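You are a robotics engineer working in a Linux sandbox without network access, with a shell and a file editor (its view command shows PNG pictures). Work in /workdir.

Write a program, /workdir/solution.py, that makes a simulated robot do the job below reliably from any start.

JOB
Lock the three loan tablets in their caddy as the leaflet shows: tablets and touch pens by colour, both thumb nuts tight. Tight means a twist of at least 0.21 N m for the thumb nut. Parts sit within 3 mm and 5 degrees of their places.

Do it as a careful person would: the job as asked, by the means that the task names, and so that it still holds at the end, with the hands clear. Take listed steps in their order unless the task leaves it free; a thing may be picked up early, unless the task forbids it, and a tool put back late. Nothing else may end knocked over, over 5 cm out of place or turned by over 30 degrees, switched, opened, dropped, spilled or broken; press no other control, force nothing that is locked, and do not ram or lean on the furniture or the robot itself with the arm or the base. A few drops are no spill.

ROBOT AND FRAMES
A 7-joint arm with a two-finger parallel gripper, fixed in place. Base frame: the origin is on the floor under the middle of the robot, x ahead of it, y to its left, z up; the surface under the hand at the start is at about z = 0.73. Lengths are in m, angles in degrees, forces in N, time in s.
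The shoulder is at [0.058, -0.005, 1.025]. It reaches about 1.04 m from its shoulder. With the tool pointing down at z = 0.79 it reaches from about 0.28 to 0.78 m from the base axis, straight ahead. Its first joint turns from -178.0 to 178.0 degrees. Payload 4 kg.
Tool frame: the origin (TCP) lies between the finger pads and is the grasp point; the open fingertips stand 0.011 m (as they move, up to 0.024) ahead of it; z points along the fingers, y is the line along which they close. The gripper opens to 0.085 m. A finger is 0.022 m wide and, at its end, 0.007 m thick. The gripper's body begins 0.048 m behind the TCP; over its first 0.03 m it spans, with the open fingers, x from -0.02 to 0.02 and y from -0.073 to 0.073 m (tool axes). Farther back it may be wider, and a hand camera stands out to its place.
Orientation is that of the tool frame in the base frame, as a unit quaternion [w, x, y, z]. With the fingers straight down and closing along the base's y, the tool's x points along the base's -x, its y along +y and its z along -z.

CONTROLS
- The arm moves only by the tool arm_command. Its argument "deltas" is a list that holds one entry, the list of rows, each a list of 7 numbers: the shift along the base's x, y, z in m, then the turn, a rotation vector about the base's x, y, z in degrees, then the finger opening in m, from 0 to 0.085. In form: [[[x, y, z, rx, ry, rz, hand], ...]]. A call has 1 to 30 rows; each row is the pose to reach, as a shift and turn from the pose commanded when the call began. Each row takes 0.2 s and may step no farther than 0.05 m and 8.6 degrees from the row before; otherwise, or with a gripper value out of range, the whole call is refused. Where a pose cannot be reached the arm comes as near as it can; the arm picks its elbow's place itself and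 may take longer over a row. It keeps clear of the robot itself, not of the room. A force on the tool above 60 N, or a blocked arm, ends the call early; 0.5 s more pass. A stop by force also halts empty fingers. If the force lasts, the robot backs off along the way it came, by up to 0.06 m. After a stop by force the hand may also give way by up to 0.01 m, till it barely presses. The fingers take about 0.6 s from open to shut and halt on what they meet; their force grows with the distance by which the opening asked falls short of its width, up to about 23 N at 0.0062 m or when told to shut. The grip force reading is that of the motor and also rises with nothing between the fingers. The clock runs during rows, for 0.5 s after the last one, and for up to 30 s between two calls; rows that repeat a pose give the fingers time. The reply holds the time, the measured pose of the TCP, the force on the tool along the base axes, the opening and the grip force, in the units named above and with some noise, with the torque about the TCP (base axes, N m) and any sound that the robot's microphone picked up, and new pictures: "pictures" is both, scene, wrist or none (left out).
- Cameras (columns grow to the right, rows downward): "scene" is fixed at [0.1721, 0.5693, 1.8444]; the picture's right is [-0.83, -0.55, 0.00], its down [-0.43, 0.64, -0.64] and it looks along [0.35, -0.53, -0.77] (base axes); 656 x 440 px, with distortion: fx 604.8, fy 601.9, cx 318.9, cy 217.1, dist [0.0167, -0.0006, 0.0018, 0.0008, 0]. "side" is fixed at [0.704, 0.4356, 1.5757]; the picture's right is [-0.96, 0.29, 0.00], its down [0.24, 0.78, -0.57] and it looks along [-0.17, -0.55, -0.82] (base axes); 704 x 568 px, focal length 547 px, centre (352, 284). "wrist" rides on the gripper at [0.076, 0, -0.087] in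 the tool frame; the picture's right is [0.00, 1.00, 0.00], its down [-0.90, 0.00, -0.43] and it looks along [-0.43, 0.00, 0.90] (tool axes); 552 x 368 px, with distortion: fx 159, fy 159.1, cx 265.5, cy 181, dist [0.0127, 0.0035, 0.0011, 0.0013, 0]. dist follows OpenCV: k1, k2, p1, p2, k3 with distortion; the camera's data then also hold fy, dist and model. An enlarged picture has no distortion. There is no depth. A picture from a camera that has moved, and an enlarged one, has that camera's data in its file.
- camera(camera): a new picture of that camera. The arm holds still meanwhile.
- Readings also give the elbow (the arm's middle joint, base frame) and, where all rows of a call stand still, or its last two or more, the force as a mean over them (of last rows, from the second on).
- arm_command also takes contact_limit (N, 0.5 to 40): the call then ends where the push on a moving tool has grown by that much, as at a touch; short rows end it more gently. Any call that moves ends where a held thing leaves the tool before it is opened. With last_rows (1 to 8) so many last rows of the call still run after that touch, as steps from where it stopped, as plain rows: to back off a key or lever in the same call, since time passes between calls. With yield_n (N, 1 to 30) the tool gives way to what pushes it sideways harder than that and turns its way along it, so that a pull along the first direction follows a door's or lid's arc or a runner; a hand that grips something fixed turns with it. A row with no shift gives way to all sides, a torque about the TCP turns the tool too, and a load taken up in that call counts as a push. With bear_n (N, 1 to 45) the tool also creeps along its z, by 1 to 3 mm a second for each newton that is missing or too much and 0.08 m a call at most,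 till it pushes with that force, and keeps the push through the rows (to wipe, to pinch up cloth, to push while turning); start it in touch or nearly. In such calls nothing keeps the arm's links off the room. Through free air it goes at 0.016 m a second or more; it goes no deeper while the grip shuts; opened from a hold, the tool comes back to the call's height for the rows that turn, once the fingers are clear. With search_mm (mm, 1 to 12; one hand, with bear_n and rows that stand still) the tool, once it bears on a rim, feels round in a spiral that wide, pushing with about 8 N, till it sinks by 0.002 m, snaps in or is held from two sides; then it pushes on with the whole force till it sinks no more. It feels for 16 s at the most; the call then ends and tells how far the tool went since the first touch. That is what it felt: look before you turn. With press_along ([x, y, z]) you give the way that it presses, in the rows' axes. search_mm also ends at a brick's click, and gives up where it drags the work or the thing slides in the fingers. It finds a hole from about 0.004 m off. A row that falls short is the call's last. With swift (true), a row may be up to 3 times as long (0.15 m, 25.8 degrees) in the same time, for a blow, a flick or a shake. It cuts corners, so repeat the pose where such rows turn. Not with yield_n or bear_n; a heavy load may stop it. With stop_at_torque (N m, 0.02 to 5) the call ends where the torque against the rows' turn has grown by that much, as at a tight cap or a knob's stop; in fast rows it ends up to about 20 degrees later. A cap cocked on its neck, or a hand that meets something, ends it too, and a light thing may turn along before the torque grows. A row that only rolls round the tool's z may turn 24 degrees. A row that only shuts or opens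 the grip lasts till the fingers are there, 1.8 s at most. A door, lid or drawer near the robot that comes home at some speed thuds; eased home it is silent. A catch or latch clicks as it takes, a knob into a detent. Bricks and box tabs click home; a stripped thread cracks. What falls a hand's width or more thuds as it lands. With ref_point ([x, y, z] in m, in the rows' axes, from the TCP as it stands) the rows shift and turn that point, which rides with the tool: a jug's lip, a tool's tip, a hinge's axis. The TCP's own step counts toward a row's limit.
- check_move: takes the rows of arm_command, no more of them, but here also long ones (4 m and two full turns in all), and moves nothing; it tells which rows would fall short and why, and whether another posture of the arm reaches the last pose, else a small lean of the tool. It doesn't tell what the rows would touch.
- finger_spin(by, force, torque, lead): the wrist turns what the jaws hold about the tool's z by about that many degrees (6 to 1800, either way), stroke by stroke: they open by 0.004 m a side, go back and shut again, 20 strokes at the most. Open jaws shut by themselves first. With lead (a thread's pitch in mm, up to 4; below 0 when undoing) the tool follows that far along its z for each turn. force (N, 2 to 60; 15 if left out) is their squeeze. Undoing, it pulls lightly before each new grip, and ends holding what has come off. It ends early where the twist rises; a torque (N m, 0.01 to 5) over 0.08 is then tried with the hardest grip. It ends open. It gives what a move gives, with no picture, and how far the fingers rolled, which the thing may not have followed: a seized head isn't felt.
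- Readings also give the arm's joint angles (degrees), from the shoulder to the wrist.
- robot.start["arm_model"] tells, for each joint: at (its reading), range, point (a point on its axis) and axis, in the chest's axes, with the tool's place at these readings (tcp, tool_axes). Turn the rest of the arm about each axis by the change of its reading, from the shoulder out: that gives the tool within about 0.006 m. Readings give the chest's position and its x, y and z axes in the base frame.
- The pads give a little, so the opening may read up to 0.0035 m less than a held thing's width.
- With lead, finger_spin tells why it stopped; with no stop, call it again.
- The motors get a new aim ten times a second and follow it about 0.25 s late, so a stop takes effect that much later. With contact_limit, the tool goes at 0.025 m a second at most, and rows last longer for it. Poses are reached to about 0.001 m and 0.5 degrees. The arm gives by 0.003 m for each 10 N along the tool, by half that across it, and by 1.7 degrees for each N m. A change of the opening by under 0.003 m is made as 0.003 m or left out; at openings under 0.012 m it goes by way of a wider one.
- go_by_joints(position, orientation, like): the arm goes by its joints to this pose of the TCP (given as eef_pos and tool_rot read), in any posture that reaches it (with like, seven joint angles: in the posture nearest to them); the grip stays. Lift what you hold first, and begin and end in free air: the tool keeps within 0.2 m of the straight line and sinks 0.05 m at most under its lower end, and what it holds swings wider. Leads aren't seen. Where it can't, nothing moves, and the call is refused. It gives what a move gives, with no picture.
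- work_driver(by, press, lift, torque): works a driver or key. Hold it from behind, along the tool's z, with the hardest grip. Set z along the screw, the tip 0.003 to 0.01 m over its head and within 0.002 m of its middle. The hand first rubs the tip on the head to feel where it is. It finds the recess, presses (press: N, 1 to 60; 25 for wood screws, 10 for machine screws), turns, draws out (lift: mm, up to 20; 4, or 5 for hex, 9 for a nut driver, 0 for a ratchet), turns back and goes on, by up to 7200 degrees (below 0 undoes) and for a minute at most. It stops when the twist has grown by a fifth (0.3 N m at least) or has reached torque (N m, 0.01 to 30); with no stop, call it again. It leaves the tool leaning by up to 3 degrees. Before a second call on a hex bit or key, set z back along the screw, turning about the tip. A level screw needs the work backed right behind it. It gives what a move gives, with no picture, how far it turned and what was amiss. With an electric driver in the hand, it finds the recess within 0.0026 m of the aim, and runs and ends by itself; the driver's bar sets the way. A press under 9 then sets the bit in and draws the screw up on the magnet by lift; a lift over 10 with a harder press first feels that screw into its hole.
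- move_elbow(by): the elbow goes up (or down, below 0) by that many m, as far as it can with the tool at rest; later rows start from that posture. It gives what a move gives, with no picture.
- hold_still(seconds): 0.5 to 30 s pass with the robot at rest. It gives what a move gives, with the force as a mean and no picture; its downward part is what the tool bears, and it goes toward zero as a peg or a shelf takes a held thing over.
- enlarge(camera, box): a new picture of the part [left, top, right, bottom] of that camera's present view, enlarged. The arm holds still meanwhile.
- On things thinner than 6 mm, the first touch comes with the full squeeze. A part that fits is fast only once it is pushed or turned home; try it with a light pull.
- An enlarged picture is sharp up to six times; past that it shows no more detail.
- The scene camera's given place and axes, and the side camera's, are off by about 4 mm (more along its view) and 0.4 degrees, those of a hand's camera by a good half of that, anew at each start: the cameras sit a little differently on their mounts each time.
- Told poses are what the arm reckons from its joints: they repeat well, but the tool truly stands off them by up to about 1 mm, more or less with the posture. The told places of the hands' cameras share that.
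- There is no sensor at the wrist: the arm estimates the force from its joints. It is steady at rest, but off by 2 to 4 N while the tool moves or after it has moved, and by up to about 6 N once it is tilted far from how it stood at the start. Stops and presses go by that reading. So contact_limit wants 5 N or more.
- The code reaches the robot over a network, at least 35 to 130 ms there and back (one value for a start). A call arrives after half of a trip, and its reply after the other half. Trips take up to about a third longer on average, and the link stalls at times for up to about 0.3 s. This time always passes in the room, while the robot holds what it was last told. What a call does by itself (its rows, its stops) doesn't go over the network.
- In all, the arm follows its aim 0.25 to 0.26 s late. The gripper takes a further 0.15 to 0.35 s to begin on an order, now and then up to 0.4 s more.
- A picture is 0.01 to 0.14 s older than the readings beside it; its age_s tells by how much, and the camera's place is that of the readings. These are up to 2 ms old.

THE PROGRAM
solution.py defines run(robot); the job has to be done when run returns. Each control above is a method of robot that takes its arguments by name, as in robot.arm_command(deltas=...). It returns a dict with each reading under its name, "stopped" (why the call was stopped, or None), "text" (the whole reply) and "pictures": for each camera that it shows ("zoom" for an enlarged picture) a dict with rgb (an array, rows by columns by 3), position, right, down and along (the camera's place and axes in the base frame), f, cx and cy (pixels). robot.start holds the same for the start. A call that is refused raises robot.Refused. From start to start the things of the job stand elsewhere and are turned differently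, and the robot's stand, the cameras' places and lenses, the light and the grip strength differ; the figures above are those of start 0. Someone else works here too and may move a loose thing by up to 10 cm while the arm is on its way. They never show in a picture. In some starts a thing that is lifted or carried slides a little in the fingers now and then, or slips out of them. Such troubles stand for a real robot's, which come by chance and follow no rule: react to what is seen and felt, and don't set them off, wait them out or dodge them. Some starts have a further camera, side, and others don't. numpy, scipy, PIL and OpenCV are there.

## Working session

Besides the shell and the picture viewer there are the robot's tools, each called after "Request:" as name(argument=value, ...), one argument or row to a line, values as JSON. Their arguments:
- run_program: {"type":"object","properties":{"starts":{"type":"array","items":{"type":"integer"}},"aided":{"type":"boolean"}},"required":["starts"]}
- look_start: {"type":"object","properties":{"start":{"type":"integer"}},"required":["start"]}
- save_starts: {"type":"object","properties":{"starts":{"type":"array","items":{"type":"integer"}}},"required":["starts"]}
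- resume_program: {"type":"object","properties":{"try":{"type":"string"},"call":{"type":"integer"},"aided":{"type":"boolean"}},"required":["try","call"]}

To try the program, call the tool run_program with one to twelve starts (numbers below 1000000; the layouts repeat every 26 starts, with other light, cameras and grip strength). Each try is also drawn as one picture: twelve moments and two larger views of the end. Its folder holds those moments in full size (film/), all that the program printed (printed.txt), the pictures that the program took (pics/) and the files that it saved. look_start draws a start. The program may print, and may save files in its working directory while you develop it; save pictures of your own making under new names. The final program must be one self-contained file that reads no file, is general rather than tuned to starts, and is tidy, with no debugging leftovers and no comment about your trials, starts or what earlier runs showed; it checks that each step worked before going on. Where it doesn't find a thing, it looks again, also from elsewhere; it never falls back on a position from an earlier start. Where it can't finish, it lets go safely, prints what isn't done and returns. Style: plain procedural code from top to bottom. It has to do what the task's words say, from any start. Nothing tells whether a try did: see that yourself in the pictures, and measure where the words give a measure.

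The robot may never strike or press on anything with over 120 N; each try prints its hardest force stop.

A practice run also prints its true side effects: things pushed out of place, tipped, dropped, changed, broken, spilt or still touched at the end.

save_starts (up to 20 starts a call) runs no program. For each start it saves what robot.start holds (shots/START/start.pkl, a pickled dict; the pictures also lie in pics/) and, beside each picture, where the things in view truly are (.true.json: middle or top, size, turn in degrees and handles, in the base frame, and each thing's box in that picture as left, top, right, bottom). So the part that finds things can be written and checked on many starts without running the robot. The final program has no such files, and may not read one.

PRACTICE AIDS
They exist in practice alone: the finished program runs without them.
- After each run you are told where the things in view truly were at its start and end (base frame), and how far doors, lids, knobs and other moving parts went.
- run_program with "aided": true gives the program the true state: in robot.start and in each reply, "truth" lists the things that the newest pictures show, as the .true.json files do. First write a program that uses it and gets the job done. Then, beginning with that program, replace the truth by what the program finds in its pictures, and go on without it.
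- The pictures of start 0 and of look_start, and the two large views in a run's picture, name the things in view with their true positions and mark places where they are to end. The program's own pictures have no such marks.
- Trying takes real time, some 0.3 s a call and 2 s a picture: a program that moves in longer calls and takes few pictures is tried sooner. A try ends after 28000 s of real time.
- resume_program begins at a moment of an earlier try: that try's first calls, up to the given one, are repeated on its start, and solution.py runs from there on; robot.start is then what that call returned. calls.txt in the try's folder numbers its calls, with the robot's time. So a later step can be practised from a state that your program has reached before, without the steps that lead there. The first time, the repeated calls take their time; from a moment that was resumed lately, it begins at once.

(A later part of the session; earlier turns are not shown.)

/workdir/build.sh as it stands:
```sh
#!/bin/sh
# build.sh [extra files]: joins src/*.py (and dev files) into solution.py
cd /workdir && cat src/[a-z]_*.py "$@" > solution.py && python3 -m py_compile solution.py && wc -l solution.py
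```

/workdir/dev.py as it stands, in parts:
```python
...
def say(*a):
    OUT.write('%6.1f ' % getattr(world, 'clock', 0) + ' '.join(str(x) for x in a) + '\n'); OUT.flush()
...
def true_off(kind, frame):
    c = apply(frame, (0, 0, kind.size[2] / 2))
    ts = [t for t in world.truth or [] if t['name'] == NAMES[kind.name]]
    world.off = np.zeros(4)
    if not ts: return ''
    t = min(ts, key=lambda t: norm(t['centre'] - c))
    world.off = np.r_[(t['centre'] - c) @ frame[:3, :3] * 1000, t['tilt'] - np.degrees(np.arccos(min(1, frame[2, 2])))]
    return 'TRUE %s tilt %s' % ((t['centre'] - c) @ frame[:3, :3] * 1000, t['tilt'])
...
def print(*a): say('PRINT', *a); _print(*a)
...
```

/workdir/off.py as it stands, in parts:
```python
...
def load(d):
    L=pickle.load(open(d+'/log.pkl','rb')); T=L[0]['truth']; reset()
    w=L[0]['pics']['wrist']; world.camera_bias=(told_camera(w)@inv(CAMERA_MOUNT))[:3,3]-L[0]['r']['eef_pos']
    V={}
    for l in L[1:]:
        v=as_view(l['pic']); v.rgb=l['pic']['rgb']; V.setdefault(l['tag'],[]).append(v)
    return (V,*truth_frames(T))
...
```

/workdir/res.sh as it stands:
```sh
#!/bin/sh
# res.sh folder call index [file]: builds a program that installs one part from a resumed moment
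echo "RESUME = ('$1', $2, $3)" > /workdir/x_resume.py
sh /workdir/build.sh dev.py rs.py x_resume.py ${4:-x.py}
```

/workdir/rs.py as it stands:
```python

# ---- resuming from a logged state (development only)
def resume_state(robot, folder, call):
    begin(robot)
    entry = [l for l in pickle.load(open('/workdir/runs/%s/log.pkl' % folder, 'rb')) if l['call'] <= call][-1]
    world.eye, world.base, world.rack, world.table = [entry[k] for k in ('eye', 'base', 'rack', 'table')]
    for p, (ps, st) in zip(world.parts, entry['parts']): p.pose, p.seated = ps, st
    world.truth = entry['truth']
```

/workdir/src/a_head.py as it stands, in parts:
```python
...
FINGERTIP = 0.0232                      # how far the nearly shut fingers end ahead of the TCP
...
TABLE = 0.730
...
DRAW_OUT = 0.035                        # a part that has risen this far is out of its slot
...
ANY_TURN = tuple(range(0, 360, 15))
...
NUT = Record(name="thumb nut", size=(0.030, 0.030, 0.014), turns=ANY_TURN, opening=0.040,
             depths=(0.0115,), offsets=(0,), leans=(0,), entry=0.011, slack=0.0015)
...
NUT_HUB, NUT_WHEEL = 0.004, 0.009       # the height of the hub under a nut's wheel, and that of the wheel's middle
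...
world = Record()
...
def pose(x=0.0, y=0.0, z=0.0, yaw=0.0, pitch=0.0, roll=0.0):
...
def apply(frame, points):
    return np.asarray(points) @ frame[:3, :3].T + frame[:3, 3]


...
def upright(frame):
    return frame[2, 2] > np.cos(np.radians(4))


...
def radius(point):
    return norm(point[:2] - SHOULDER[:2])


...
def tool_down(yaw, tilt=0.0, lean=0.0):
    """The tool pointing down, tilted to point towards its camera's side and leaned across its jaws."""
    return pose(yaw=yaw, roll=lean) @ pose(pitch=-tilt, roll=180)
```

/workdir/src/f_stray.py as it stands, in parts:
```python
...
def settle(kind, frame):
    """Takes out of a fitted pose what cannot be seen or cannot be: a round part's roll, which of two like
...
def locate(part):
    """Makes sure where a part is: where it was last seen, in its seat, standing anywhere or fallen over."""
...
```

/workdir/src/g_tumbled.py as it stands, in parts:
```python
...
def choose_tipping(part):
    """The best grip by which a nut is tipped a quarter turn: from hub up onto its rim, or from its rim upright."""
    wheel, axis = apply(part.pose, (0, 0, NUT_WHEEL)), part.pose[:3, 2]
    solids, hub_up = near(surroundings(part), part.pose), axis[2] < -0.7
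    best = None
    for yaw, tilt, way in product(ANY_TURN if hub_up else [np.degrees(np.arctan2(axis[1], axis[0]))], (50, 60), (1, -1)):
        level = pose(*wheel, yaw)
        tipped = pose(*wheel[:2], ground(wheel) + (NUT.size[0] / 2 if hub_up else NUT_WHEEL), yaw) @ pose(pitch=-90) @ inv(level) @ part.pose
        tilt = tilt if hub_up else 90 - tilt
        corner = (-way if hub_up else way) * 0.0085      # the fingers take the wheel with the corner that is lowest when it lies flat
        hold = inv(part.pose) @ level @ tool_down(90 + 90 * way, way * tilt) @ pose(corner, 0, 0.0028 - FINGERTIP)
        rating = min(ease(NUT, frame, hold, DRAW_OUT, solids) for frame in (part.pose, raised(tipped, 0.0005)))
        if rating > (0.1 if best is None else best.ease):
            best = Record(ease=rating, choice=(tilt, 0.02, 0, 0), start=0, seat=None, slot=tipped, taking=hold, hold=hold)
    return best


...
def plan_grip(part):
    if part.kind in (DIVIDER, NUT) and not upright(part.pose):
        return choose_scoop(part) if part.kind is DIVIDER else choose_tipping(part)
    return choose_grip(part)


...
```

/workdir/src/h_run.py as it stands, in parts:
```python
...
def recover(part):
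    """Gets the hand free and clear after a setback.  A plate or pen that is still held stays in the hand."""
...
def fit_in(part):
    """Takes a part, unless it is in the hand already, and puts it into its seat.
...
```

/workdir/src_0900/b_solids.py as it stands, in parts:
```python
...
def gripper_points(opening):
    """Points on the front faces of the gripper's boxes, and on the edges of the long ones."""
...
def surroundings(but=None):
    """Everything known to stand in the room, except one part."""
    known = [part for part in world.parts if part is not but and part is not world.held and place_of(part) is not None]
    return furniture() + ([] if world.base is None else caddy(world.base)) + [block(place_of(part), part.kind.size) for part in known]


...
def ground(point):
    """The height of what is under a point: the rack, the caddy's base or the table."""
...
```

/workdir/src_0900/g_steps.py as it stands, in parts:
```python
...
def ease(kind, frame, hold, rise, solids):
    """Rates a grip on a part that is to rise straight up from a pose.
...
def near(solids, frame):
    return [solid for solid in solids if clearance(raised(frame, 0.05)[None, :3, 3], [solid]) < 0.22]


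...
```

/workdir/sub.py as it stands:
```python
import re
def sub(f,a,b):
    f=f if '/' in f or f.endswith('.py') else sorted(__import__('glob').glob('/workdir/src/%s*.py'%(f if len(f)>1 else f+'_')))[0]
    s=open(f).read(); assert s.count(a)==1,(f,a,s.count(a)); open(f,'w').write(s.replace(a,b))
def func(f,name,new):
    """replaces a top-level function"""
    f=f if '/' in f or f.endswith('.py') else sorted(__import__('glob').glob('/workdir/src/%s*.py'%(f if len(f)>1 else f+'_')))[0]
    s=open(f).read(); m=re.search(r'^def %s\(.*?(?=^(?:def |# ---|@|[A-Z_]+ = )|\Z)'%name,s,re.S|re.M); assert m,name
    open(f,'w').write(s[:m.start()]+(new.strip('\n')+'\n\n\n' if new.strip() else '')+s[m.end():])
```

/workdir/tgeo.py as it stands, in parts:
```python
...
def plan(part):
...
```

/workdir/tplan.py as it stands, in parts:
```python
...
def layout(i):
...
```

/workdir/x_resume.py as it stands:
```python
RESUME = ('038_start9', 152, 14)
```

```bash
cd /workdir && export OMP_NUM_THREADS=1 OPENBLAS_NUM_THREADS=1 && python3 - <<'EOF'
from sub import *
sub('g_tumbled', '''        corner = (-way if hub_up else way) * 0.0085 ''', '''        corner = (way if hub_up else -way) * 0.0085 ''')
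sub('g_tumbled', '''pose(corner, 0, 0.0028 - FINGERTIP)''', '''pose(corner, 0, 0.004 - FINGERTIP)''')
EOF
cat tplan.py | head -30
cat > tnut.py <<'EOF'
from tplan import *
for i in range(26):
    out=''
    for k in (13,14):
        layout(i)
        for p in world.parts[:k]: p.seated=True
        p=world.parts[k]; p.pose=p.pose@pose(z=.014,roll=180)
        for step in range(2):
            t=time.time(); g=plan_grip(p)
            if g is None: out+=' | NONE'; break
            low=[apply(f@g.hold,gripper_points(0.03))[:,2].min()-TABLE for f in (p.pose,g.slot)]
            p.pose=settle(NUT,g.slot)
            out+=' | t%d e%.1f low %.1f %.1f up %.1f'%(g.choice[0],g.ease,1000*low[0],1000*low[1],p.pose[2,2])
    print(i,out,'%.1f'%(time.time()-t))
EOF
python3 tnut.py
```

```text
from off import *
import json
from multiprocessing import Pool
def layout(i):
    T={}
    for f in glob.glob(f'shots/{i}/pics/*.true.json'):
        for t in json.load(open(f))['things']: T[(t['name'],tuple(t['centre']))]=t
    T=list(T.values()); reset(); g,tb,tr=truth_frames(T)
    if len(g('loan tablet'))!=3: print(i,'tablets',len(g('loan tablet')))
    world.base,world.rack=tb,tr
    for p,r in zip(parts_of(DIVIDER),RACK_DIVIDERS): p.pose=tr@pose(0,r,RACK_FLOOR)
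    for p in parts_of(TABLET): p.pose=tr@pose(0,dict(pink=.0325,yellow=0,teal=-.0325)[p.colour],RACK_FLOOR)
    for p in parts_of(PEN): p.pose=tr@pose(*RACK_PENS[dict(yellow=0,pink=1,teal=2)[p.colour]],RACK_FLOOR)
    for k,n in ((SLEEVE,'spacer sleeve'),(BAR,'lock bar'),(NUT,'thumb nut')):
        for p,t in zip(parts_of(k),g(n)): p.pose=pose(*t['centre'][:2],.73,t['yaw'])
def one(i):
    layout(i); out='%2d '%i; t=time.time()
    for p in world.parts:
        if p.pose is None: out+=' ??'; continue
        try:
            gr=choose_grip(p); c=gr.choice
            out+=' %s%d,%d,%d%s:%.1f'%(p.kind.name[0] if p.kind not in (PEN,NUT) else p.kind.name[6].upper(),c[0],c[1]*1000,c[2]*1000,',L%d'%c[3] if c[3] else '',gr.ease)
        except Setback as e: out+=' FAIL('+p.kind.name+')'
        p.seated=True
    return out+' %.0fs'%(time.time()-t)
if __name__=='__main__':
    with Pool(4) as P:
        for o in P.map(one,[int(a) for a in sys.argv[1:]] or range(26)): print(o)
0  | t50 e3.2 low 1.5 0.6 up 0.0 | t40 e3.2 low 0.6 -0.5 up 1.0 | t50 e3.1 low 1.5 0.6 up -0.0 | t40 e3.2 low 0.6 -0.5 up 1.0 0.0
1  | t50 e3.2 low 1.5 0.6 up -0.0 | t40 e3.3 low 0.6 -0.5 up 1.0 | t60 e3.2 low 1.6 3.1 up 0.0 | t40 e0.6 low 0.6 5.5 up 1.0 0.0
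2  | t60 e3.2 low 1.6 3.1 up 0.0 | NONE | t50 e3.1 low 1.5 0.6 up 0.0 | t40 e3.1 low 0.6 -0.5 up 1.0 0.0
3  | t50 e3.1 low 1.5 0.6 up 0.0 | NONE | NONE 0.3
4  | t50 e3.1 low 1.5 0.6 up 0.0 | t40 e3.2 low 0.6 -0.5 up 1.0 | t50 e3.1 low 1.5 0.6 up 0.0 | t40 e3.1 low 0.6 -0.5 up 1.0 0.0
5  | t60 e3.2 low 1.6 3.1 up -0.0 | NONE | NONE 0.2
6  | t50 e3.1 low 1.5 0.6 up -0.0 | NONE | t60 e2.1 low 1.6 3.1 up -0.0 | NONE 0.0
7  | t50 e3.3 low 1.5 0.6 up -0.0 | t40 e3.3 low 0.6 -0.5 up 1.0 | t50 e3.3 low 1.5 0.6 up -0.0 | t40 e3.3 low 0.6 -0.5 up 1.0 0.0
8  | t60 e2.6 low 1.6 3.1 up 0.0 | NONE | NONE 0.1
9  | t50 e3.1 low 1.5 0.6 up -0.0 | t40 e3.2 low 0.6 -0.5 up 1.0 | t50 e3.2 low 1.5 0.6 up -0.0 | t30 e3.0 low 3.1 5.6 up 1.0 0.0
10  | t50 e3.2 low 1.5 0.6 up 0.0 | t40 e3.2 low 0.6 -0.5 up 1.0 | NONE 0.2
11  | t60 e3.2 low 1.6 3.1 up -0.0 | NONE | t60 e0.5 low 1.6 3.1 up -0.0 | NONE 0.0
12  | t60 e3.1 low 1.6 3.1 up -0.0 | t40 e3.0 low 0.6 5.5 up 1.0 | NONE 0.3
13  | t50 e1.9 low 1.5 0.6 up 0.0 | t40 e1.3 low 0.6 5.5 up 1.0 | t50 e3.0 low 1.5 0.6 up -0.0 | NONE 0.0
14  | t50 e3.1 low 1.5 0.6 up -0.0 | t40 e3.1 low 0.6 -0.5 up 1.0 | NONE 0.3
15  | t50 e3.2 low 1.5 0.6 up -0.0 | t30 e3.1 low 3.1 5.6 up 1.0 | NONE 0.2
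16  | t50 e3.2 low 1.5 0.6 up 0.0 | t40 e3.2 low 0.6 -0.5 up 1.0 | t50 e3.1 low 1.5 0.6 up -0.0 | t40 e3.1 low 0.6 -0.5 up 1.0 0.0
17  | NONE | NONE 0.2
18  | t50 e3.1 low 1.5 0.6 up 0.0 | t40 e3.1 low 0.6 -0.5 up 1.0 | NONE 0.2
19  | t60 e3.1 low 1.6 3.1 up 0.0 | t40 e0.2 low 0.6 -0.5 up 1.0 | t50 e3.2 low 1.5 0.6 up -0.0 | t40 e3.2 low 0.6 -0.5 up 1.0 0.0
20  | t50 e3.1 low 1.5 0.6 up 0.0 | t40 e3.1 low 0.6 -0.5 up 1.0 | NONE 0.2
21  | t50 e3.1 low 1.5 0.6 up -0.0 | t40 e3.1 low 0.6 -0.5 up 1.0 | NONE 0.3
22  | t50 e3.3 low 1.5 0.6 up 0.0 | t40 e3.3 low 0.6 5.5 up 1.0 | t50 e3.3 low 1.5 0.6 up -0.0 | t40 e3.3 low 0.6 -0.5 up 1.0 0.0
23  | t60 e3.2 low 1.6 3.1 up -0.0 | NONE | t50 e3.1 low 1.5 0.6 up 0.0 | t40 e3.2 low 0.6 -0.5 up 1.0 0.0
24  | t50 e3.1 low 1.5 0.6 up 0.0 | t40 e3.2 low 0.6 -0.5 up 1.0 | t60 e0.4 low 1.6 3.1 up -0.0 | NONE 0.0
25  | NONE | NONE 0.4
```

```bash
cd /workdir && export OMP_NUM_THREADS=1 OPENBLAS_NUM_THREADS=1 && python3 - <<'EOF'
from sub import *
func('g_tumbled', 'choose_tipping', '''def choose_tipping(part):
    """The best grip by which a nut is tipped a quarter turn: from hub up onto its rim, or from its rim upright."""
    wheel, axis = apply(part.pose, (0, 0, NUT_WHEEL)), part.pose[:3, 2]
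    solids, hub_up = near(surroundings(part), part.pose), axis[2] < -0.7
    height, off_middle = (NUT.size[0] / 2, 0.0085) if hub_up else (NUT_WHEEL, -0.001)
    best = None
    for yaw, tilt, way in product(ANY_TURN if hub_up else [np.degrees(np.arctan2(axis[1], axis[0]))], (50, 58, 65), (1, -1)):
        level = inv(part.pose) @ pose(*wheel, yaw)
        tipped = pose(*wheel[:2], ground(wheel) + height, yaw, -90) @ inv(level)
        hold = level @ tool_down(90 + 90 * way, way * tilt) @ pose(way * off_middle, 0, 0.004 - FINGERTIP)
        rating = min(ease(NUT, frame, hold, DRAW_OUT, solids) for frame in (part.pose, tipped))
        if rating > (0.1 if best is None else best.ease):
            best = Record(ease=rating, choice=(tilt, 0.02, 0, 0), start=0, seat=None, slot=tipped, taking=hold, hold=hold)
    return best
''')
EOF
cat > tnut.py <<'EOF'
from tgeo import *
def case(i):
    out='%2d'%i
    for k in (13,14):
        layout(i)
        for p in world.parts[:k]: p.seated=True
        p=world.parts[k]; p.pose=p.pose@pose(z=.014,roll=180); out+=' || %s r%.2f'%(np.round(apply(inv(world.rack),p.pose[:3,3])[:2]*1000),radius(p.pose[:3,3]))
        for step in range(2):
            t=time.time(); g=plan_grip(p)
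            if g is None: out+=' | '+plan(p)[:30]; break
            low=[apply(f@g.hold,gripper_points(0.03))[:,2].min()-TABLE for f in (p.pose,g.slot)]
            p.pose=settle(NUT,g.slot)
            out+=' | t%d e%.1f'%(g.choice[0],g.ease)
    return out
with Pool(2) as P:
    for o in P.imap(case,range(26)): print(o,flush=True)
EOF
time python3 tnut.py
```

```text
 0 || [-176. -208.] r0.42 | t50 e3.2 | t50 e3.2 || [-160. -119.] r0.40 | t50 e3.1 | t50 e3.1
 1 || [-266. -203.] r0.48 | t50 e3.2 | t50 e3.2 || [ -86. -108.] r0.54 | t58 e3.3 | t58 e3.3
 2 || [-303. -147.] r0.25 | t58 e3.2 | t58 e3.2 || [-172. -163.] r0.38 | t50 e3.1 | t50 e3.1
 3 || [-288. -145.] r0.27 | t50 e3.1 | t50 e3.1 || [-17. -84.] r0.54 | slide to [-108. -148.] turn -0
 4 || [-155. -136.] r0.40 | t50 e3.1 | t50 e3.1 || [-168. -189.] r0.38 | t50 e3.1 | t50 e3.1
 5 || [-113.  -95.] r0.49 | t58 e3.2 | t58 e3.2 || [-39. -74.] r0.56 | slide to [ -27. -113.] turn 0 
 6 || [-187.  -60.] r0.37 | t50 e3.1 | t50 e3.1 || [-138. -176.] r0.41 | t65 e2.3 | slide to [-150. -167.] turn 15
 7 || [-209. -275.] r0.50 | t50 e3.3 | t50 e3.3 || [-153. -115.] r0.51 | t50 e3.3 | t50 e3.3
 8 || [-117.  -78.] r0.48 | t65 e3.1 | t65 e2.4 || [-65. -84.] r0.53 | t58 e0.4 | slide to [-125.  -82.] turn -0
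 9 || [-190. -178.] r0.41 | t50 e3.1 | t50 e3.1 || [-139.  -94.] r0.46 | t50 e3.2 | t50 e2.2
10 || [-257. -118.] r0.41 | t50 e3.2 | t50 e3.2 || [-40. -76.] r0.62 | slide to [-119.  -90.] turn 0 
11 || [-248. -181.] r0.30 | t58 e3.2 | t58 e3.2 || [  68. -157.] r0.62 | slide to [  88. -156.] turn 0 
12 || [-253. -170.] r0.29 | t58 e3.1 | t58 e3.1 || [-29. -91.] r0.52 | slide to [  -5. -135.] turn 0 
13 || [-126.  -89.] r0.49 | t50 e1.9 | t50 e1.9 || [-119. -147.] r0.48 | t58 e3.2 | t58 e3.2
14 || [-174. -122.] r0.37 | t50 e3.1 | t50 e3.1 || [  10. -116.] r0.56 | slide to [  -9. -100.] turn 0 
15 || [-184.  -52.] r0.43 | t50 e3.2 | t50 e2.6 || [  15. -127.] r0.64 | slide to [ -22. -113.] turn 0 
16 || [-179.  -39.] r0.43 | t50 e3.2 | t50 e3.2 || [-210. -108.] r0.37 | t65 e3.1 | t65 e3.1
17 || [ -98. -150.] r0.50 | slide to [-128. -145.] turn -0 || [ 29. -87.] r0.63 | slide to [ -85. -121.] turn -0
18 || [-264. -148.] r0.37 | t65 e3.1 | t65 e3.1 || [  33. -124.] r0.65 | slide to [  -1. -110.] turn -0
19 || [-170. -198.] r0.43 | t58 e3.1 | t58 e3.2 || [-151. -125.] r0.45 | t58 e3.2 | t58 e3.2
20 || [-277. -248.] r0.33 | t65 e3.1 | t65 e3.1 || [ -5. -91.] r0.59 | t58 e0.7 | slide to [ -83. -110.] turn 30
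21 || [-193.  -51.] r0.37 | t50 e3.1 | t50 e3.1 || [ -91. -191.] r0.45 | slide to [-103. -153.] turn -0
22 || [-234. -235.] r0.52 | t50 e3.3 | t50 e3.3 || [-163. -139.] r0.50 | t50 e3.3 | t50 e3.3
23 || [-297. -103.] r0.26 | t58 e3.2 | t58 e3.2 || [-149.  -96.] r0.40 | t50 e3.1 | t50 e3.1
24 || [-163.  -94.] r0.40 | t50 e3.1 | t50 e3.1 || [ -98. -140.] r0.45 | slide to [-143. -144.] turn -0
25 || [-100.  -97.] r0.50 | t58 e1.2 | t58 e3.0 || [ -75. -161.] r0.52 | slide to [-122. -148.] turn -0
real	3m55.361s
user	6m29.508s
sys	0m0.198s
```

```bash
cd /workdir && python3 - <<'EOF'
from sub import *
sub('g_tumbled', '''        if rating > (0.1 if best is None else best.ease):
            best = Record(ease=rating, choice=(tilt''', '''        if rating > (0.1 + 2 * hub_up if best is None else best.ease):
            best = Record(ease=rating, choice=(tilt''')
EOF
cat > x2.py <<'EOF'
def _run(robot):
    folder, call, index = RESUME
    resume_state(robot, folder, call)
    part = world.parts[index]
    if part.pose is None:
        part.pose = [l['parts'][index][0] for l in pickle.load(open('/workdir/runs/%s/log.pkl' % folder, 'rb')) if l['parts'][index][0] is not None and l['call'] <= call][-1]
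    part.fell = world.tool[:3, 3]
    for _ in range(6):
        locate(part)
        say('LOCATED', part.pose[:3, 2], true_off(part.kind, part.pose))
        if upright(part.pose): break
        try:
            fit_in(part)
        except Setback as e:
            print(e); recover(part)
    print('installed', robot.n)
EOF
sh res.sh 038_start9 152 13 x2.py
```

```text
1974 solution.py
```

Request:
resume_program(
  try="038_start9",
  call=152,
  aided=true,
)

```text
start 9: the program ran to its end; ended at 480 s after 57 calls; force stops 0; side effects: none; picture: runs/052_start9/film.png
truly, at the start (base frame, m): caddy base middle [0.649, -0.155, 0.815], turned -92.0 degrees; loan tablet middle [0.655, 0.133, 0.803], turned -90.0 degrees; loan tablet middle [0.655, 0.165, 0.803], turned -90.0 degrees; loan tablet middle [0.655, 0.198, 0.803], turned -90.0 degrees; divider middle [0.655, 0.23, 0.776], turned -90.0 degrees; divider middle [0.655, 0.257, 0.776], turned -90.0 degrees; divider middle [0.655, 0.284, 0.776], turned -90.0 degrees; divider middle [0.655, 0.311, 0.776], turned -90.0 degrees; touch pen middle [0.68, 0.37, 0.789], turned -90.0 degrees; touch pen middle [0.72, 0.37, 0.789], turned -90.0 degrees; touch pen middle [0.76, 0.37, 0.789], turned -90.0 degrees; lock bar middle [0.632, 0.019, 0.736], turned 0.0 degrees; spacer sleeve middle [0.609, 0.338, 0.748], turned 140.0 degrees; spacer sleeve middle [0.457, 0.168, 0.748], turned -69.0 degrees; thumb nut middle [0.465, -0.013, 0.737], turned 20.0 degrees; thumb nut middle [0.516, 0.071, 0.737], turned -84.0 degrees
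truly, at the end (base frame, m): caddy base middle [0.649, -0.155, 0.815], turned -92.0 degrees; loan tablet middle [0.655, 0.133, 0.803], turned -90.0 degrees; loan tablet middle [0.655, 0.165, 0.803], turned -90.0 degrees; loan tablet middle [0.655, 0.198, 0.803], turned -90.0 degrees; divider middle [0.655, 0.23, 0.776], turned -90.0 degrees; divider middle [0.612, 0.278, 0.76], turned -178.0 degrees; divider middle [0.665, -0.096, 0.778], turned -92.0 degrees; divider middle [0.661, -0.216, 0.778], turned -92.0 degrees; touch pen middle [0.68, 0.37, 0.789], turned -90.0 degrees; touch pen middle [0.72, 0.37, 0.789], turned -90.0 degrees; touch pen middle [0.761, 0.374, 0.789], turned -97.0 degrees; lock bar middle [0.632, 0.019, 0.736], turned 0.0 degrees; spacer sleeve middle [0.609, 0.338, 0.748], turned 143.0 degrees; spacer sleeve middle [0.457, 0.168, 0.748], turned -69.0 degrees; thumb nut middle [0.456, 0.029, 0.737], turned 115.0 degrees; thumb nut middle [0.516, 0.071, 0.737], turned -84.0 degrees
installed 57
```

```bash
cd /workdir; grep -v " 0\.[0-4][0-9] TRUE" runs/052_start9/dev.txt | cut -c1-200 | head -60
```

```text
 342.5    v0 spot thumb nut [(0.75, [465, 34]), (0.0, [571, 65])]
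 353.4    v1 stray thumb nut [-189.7 -130.     2.9] axis [ 0.1 -0.6 57.3] 0.82 0.82 TRUE [0.  0.2 4.2] tilt 180
 353.4 LOCATED [ 0. -0. -1.] TRUE [ 0.  -0.2 -0.1] tilt 180
 353.4   grip (50, 0.02, 0, 0) 0 None ease 3.1
 370.5   taken gap 0.0291 hold [-0.4  0.  -0.5] F 23.5 call 16
 377.4   PUT BACK
 395.4    lowered, left 1.5 [0.9 1.3] F [1.5, 2.1, 2.0] call 22
 416.6    v5 stray thumb nut [-200.1 -134.1   15.4] axis [ 28.3 -49.8   0.7] 0.72 0.72 TRUE [ 0.3 -0.4 -0.5] tilt 90
 416.6 LOCATED [ 0.5 -0.9  0. ] TRUE [ 0.3 -0.4 -0.5] tilt 90
 416.6   grip (50, 0.02, 0, 0) 0 None ease 3.1
 433.3   taken gap 0.0299 hold [-0.2  0.   0.1] F 24.0 call 38
 440.2   PUT BACK
 457.6    lowered, left 1.0 [0.4 0.1] F [-0.4, 0.6, 2.6] call 44
 470.1    v9 thumb nut [ 0.4 -0.6 -0.  -0. ] 1.00 TRUE [-0.6  0.1  0.1] tilt 0
 480.2    v10 stray thumb nut [-199.2 -136.5    6.8] axis [ 0.4 -0.4 57.3] 0.82 0.82 TRUE [-0.5  0.7  0.3] tilt 0
 480.2 LOCATED [0. 0. 1.] TRUE [-0.5  0.7  0.1] tilt 0
 480.2 PRINT installed 57
 480.2 END
```

```bash
cd /workdir && sh res.sh 038_start9 81 2
```

```text
1967 solution.py
```

Request:
resume_program(
  try="038_start9",
  call=81,
  aided=true,
)

```text
start 9: the program ran to its end; ended at 481 s after 103 calls; force stops 0; side effects: none; picture: runs/053_start9/film.png
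truly, at the start (base frame, m): caddy base middle [0.649, -0.155, 0.815], turned -92.0 degrees; loan tablet middle [0.655, 0.133, 0.803], turned -90.0 degrees; loan tablet middle [0.655, 0.165, 0.803], turned -90.0 degrees; loan tablet middle [0.655, 0.198, 0.803], turned -90.0 degrees; divider middle [0.655, 0.23, 0.776], turned -90.0 degrees; divider middle [0.655, 0.257, 0.776], turned -90.0 degrees; divider middle [0.655, 0.284, 0.776], turned -90.0 degrees; divider middle [0.655, 0.311, 0.776], turned -90.0 degrees; touch pen middle [0.68, 0.37, 0.789], turned -90.0 degrees; touch pen middle [0.72, 0.37, 0.789], turned -90.0 degrees; touch pen middle [0.76, 0.37, 0.789], turned -90.0 degrees; lock bar middle [0.632, 0.019, 0.736], turned 0.0 degrees; spacer sleeve middle [0.609, 0.338, 0.748], turned 140.0 degrees; spacer sleeve middle [0.457, 0.168, 0.748], turned -69.0 degrees; thumb nut middle [0.465, -0.013, 0.737], turned 20.0 degrees; thumb nut middle [0.516, 0.071, 0.737], turned -84.0 degrees
truly, at the end (base frame, m): caddy base middle [0.649, -0.155, 0.815], turned -92.0 degrees; loan tablet middle [0.655, 0.133, 0.803], turned -90.0 degrees; loan tablet middle [0.655, 0.165, 0.803], turned -90.0 degrees; loan tablet middle [0.655, 0.198, 0.803], turned -90.0 degrees; divider middle [0.656, 0.23, 0.777], turned -90.0 degrees; divider middle [0.666, -0.176, 0.788], turned -92.0 degrees; divider middle [0.665, -0.096, 0.778], turned -92.0 degrees; divider middle [0.661, -0.216, 0.778], turned -92.0 degrees; touch pen middle [0.68, 0.37, 0.789], turned -90.0 degrees; touch pen middle [0.72, 0.37, 0.789], turned -90.0 degrees; touch pen middle [0.76, 0.37, 0.789], turned -90.0 degrees; lock bar middle [0.632, 0.019, 0.736], turned 0.0 degrees; spacer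 sleeve middle [0.609, 0.338, 0.748], turned 140.0 degrees; spacer sleeve middle [0.457, 0.168, 0.748], turned -69.0 degrees; thumb nut middle [0.465, -0.013, 0.737], turned 20.0 degrees; thumb nut middle [0.516, 0.071, 0.737], turned -84.0 degrees
divider: the arm fell short of its pose
installed 103
```

```bash
cd /workdir; grep -v " 0\.[0-4][0-9] TRUE" runs/053_start9/dev.txt | cut -c1-200 | head -70
```

```text
   0.0 INSTALL divider None [  0. -20.] call 1
 206.4    v1 base [-0.2 -0.1 -0.   0. ] 0.99
 223.9    v3 spot stray [([-43, 112, 28], 0.77), ([-43, 112, 28], 0.77), ([-43, 112, 28], 0.77)] cpu 13.3
 248.9    v7 stray divider [-43.9 112.7  29.4] axis [-3.4 57.2 -0.4] 0.87 0.80 TRUE [ 0.5 -0.7  0.2] tilt 90
 254.1    v11 spot sleeve [(0.81, [457, 166]), (0.6, [608, 335]), (0.31, [665, 335]), (0.3, [464, 389])]
 260.1    v12 sleeve [-0.5  0.8  0.   0. ] 0.87 TRUE [-0.1  0.8  0.1] tilt 0
 260.1    v11 spot sleeve [(0.6, [608, 335]), (0.31, [665, 335]), (0.3, [464, 389]), (0.3, [541, -321])]
 266.0    v13 sleeve [0.8 1.8 0.  0. ] 1.00 TRUE [0.  0.5 0.1] tilt 0
 266.0    v11 spot lock bar [(0.99, [630, 18]), (0.99, [630, 18])]
 271.3    v14 lock bar [ 0.6 -0.2  0.   0. ] 0.94 TRUE [0.4 0.4 0.1] tilt 0
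 271.3    v11 spot thumb nut [(1.0, [465, -12]), (0.9, [515, 70]), (0.46, [820, 208])]
 274.8    v15 thumb nut [-0.8 -0.5  0.   0. ] 1.00 TRUE [0.7 0.3 0.1] tilt 0
 274.8    v11 spot thumb nut [(0.9, [515, 70]), (0.46, [820, 208])]
 277.1    v16 thumb nut [-0.1 -0.   0.   0. ] 1.00 TRUE [0.3 0.2 0.1] tilt 0
 277.1   PRESS (array([28.6, 97.1, 57. ]), -37, np.float64(29.0)) to [-84.7 125.3  29.4] -15
 299.1   SLID TO [-82.4 126.5  30.2] cpu 0.5
 315.3    v17 stray divider [-86.9 120.8  29.7] axis [ 7.5 56.8 -0.6] 0.86 0.82 TRUE [ 0.5 -0.4  0.3] tilt 90
 315.3   SCOOP (180, -16, 0.013, np.float64(-0.018000000000000002), 58) 0.037 0 ease 3.9
 349.0   PUT BACK
 354.2       SLID #59 divider ['travel', 'move', 'move'] z 1015 TRUE [1.5 0.4 0.7] tilt 2 [-0.9, 2.0, -1.7] 0.0039
 362.5    lowered, left 0.2 [-0.4  0.2] F [0.8, 1.8, -2.4] call 62
 369.0    wiggled, left 0.4 True [-1.6, 0.9, 0.3]
 371.0       SLID #64 divider ['put_back', 'work_down', 'lower'] z 845 TRUE [ 2.5 -0.7  2. ] tilt 4 [-1.4, 1.8, -2.0] 0.0039
 371.0    #64 arm_command ["stopped in row 7: the force on the tool changed by as much as was asked; the commanded pose now lies on the row's line, as far along as the tool got"]
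 371.0    lowered, left 16.4 [-0.7  1.1] F [-1.4, 1.8, -2.0] call 64
 376.7    #65 arm_command ["stopped in row 26: the force on the tool changed by as much as was asked; the commanded pose now lies on the row's line, as far along as the tool got"]
 376.7    wiggled, left 6.0 False [-1.0, 1.2, -1.5]
 383.0    lowered, left -0.1 [-0.3  0.2] F [-0.9, 2.3, -1.0] call 67
 389.6       SLID #68 divider ['work_down', 'wiggle_down', 'push'] z 848 TRUE [2.4 0.8 2.2] tilt 5 [1.8, 2.3, -0.9] 0.0039
 389.6    wiggled, left 0.2 True [1.8, 2.3, -0.9]
 392.1       SLID #69 divider ['put_back', 'work_down', 'lower'] z 836 TRUE [4.8 0.1 4.2] tilt 10 [0.3, 1.4, -0.4] 0.0039
 392.1    #69 arm_command ["stopped in row 10: the force on the tool changed by as much as was asked; the commanded pose now lies on the row's line, as far along as the tool got"]
 392.1    lowered, left 8.0 [1.4 0. ] F [0.3, 1.4, -0.4] call 69
 398.6    wiggled, left 6.3 True [-0.4, -0.2, 7.6]
 400.2    lowered, left 8.3 [0.5 0.8] F [-2.8, -1.3, 14.3] call 71
 405.9    MOVE FAILED the arm fell short of its pose off [-0.6 -0.1 -5.3] [ 0.1  0.1 -0. ] q [27.5, 46.8, -8.7, 72.4, 19.3, 49.1, 136.0] wanted [np.float64(32.23833309150968), np.float64(46.0359941402
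 405.9 PRINT divider: the arm fell short of its pose
 426.7    v21 divider [4.7 0.2 0.  0. ] 0.87 TRUE [ 3.9  0.  12.6] tilt 10
 426.7   grip (24, 0.026, 0, 0) 0 0 ease 3.9
 431.4    v22 divider [ 0. -0.  0.  0.] 0.74 TRUE [ 3.9  0.  12.6] tilt 10
 438.5   taken gap 0.0039 hold [-0.   0.   0.4] F 20.1 call 87
 441.9       SLID #88 divider ['install', 'fit_in', 'lift'] z 854 TRUE [ 3.2 -0.  12.8] tilt 10 [-0.9, 1.2, -2.2] 0.0039
 455.4    v23 base [0.1 0.2 1.1 0. ] 0.93
 455.4    held TRUE [ 3.4 -0.1 13.5] tilt 9 q [-21.9, 39.5, -2.8, 92.0, -12.4, 26.3, 28.3]
 460.1    lowered, left -0.5 [ 0.2 -0.9] F [-1.3, 0.2, -0.8] call 94
 466.7    wiggled, left 0.1 True [1.6, 0.6, -0.5]
 473.6    lowered, left -0.3 [ 0.5 -0.1] F [-0.8, 1.0, -0.1] call 97
 473.6   slot_in None left -0.3
 473.6    before release TRUE [ 4.4 -0.2 12.6] tilt 10
 479.1    after release TRUE [ 3.4 -0.2  9.6] tilt 8
 480.9    v24 base [-0.1 -0.2 -0.1 -0. ] 0.98
 480.9    v25 divider [0.3 0.3 0.  0.3] 0.87 TRUE [ 3.2 -0.3  9.6] tilt 8
 480.9 PRINT installed 103
 480.9 END
```

```bash
cd /workdir && python3 lv.py 53:9/21,22,25,17+47:11/20 3 400
```

```text
(no output)
```

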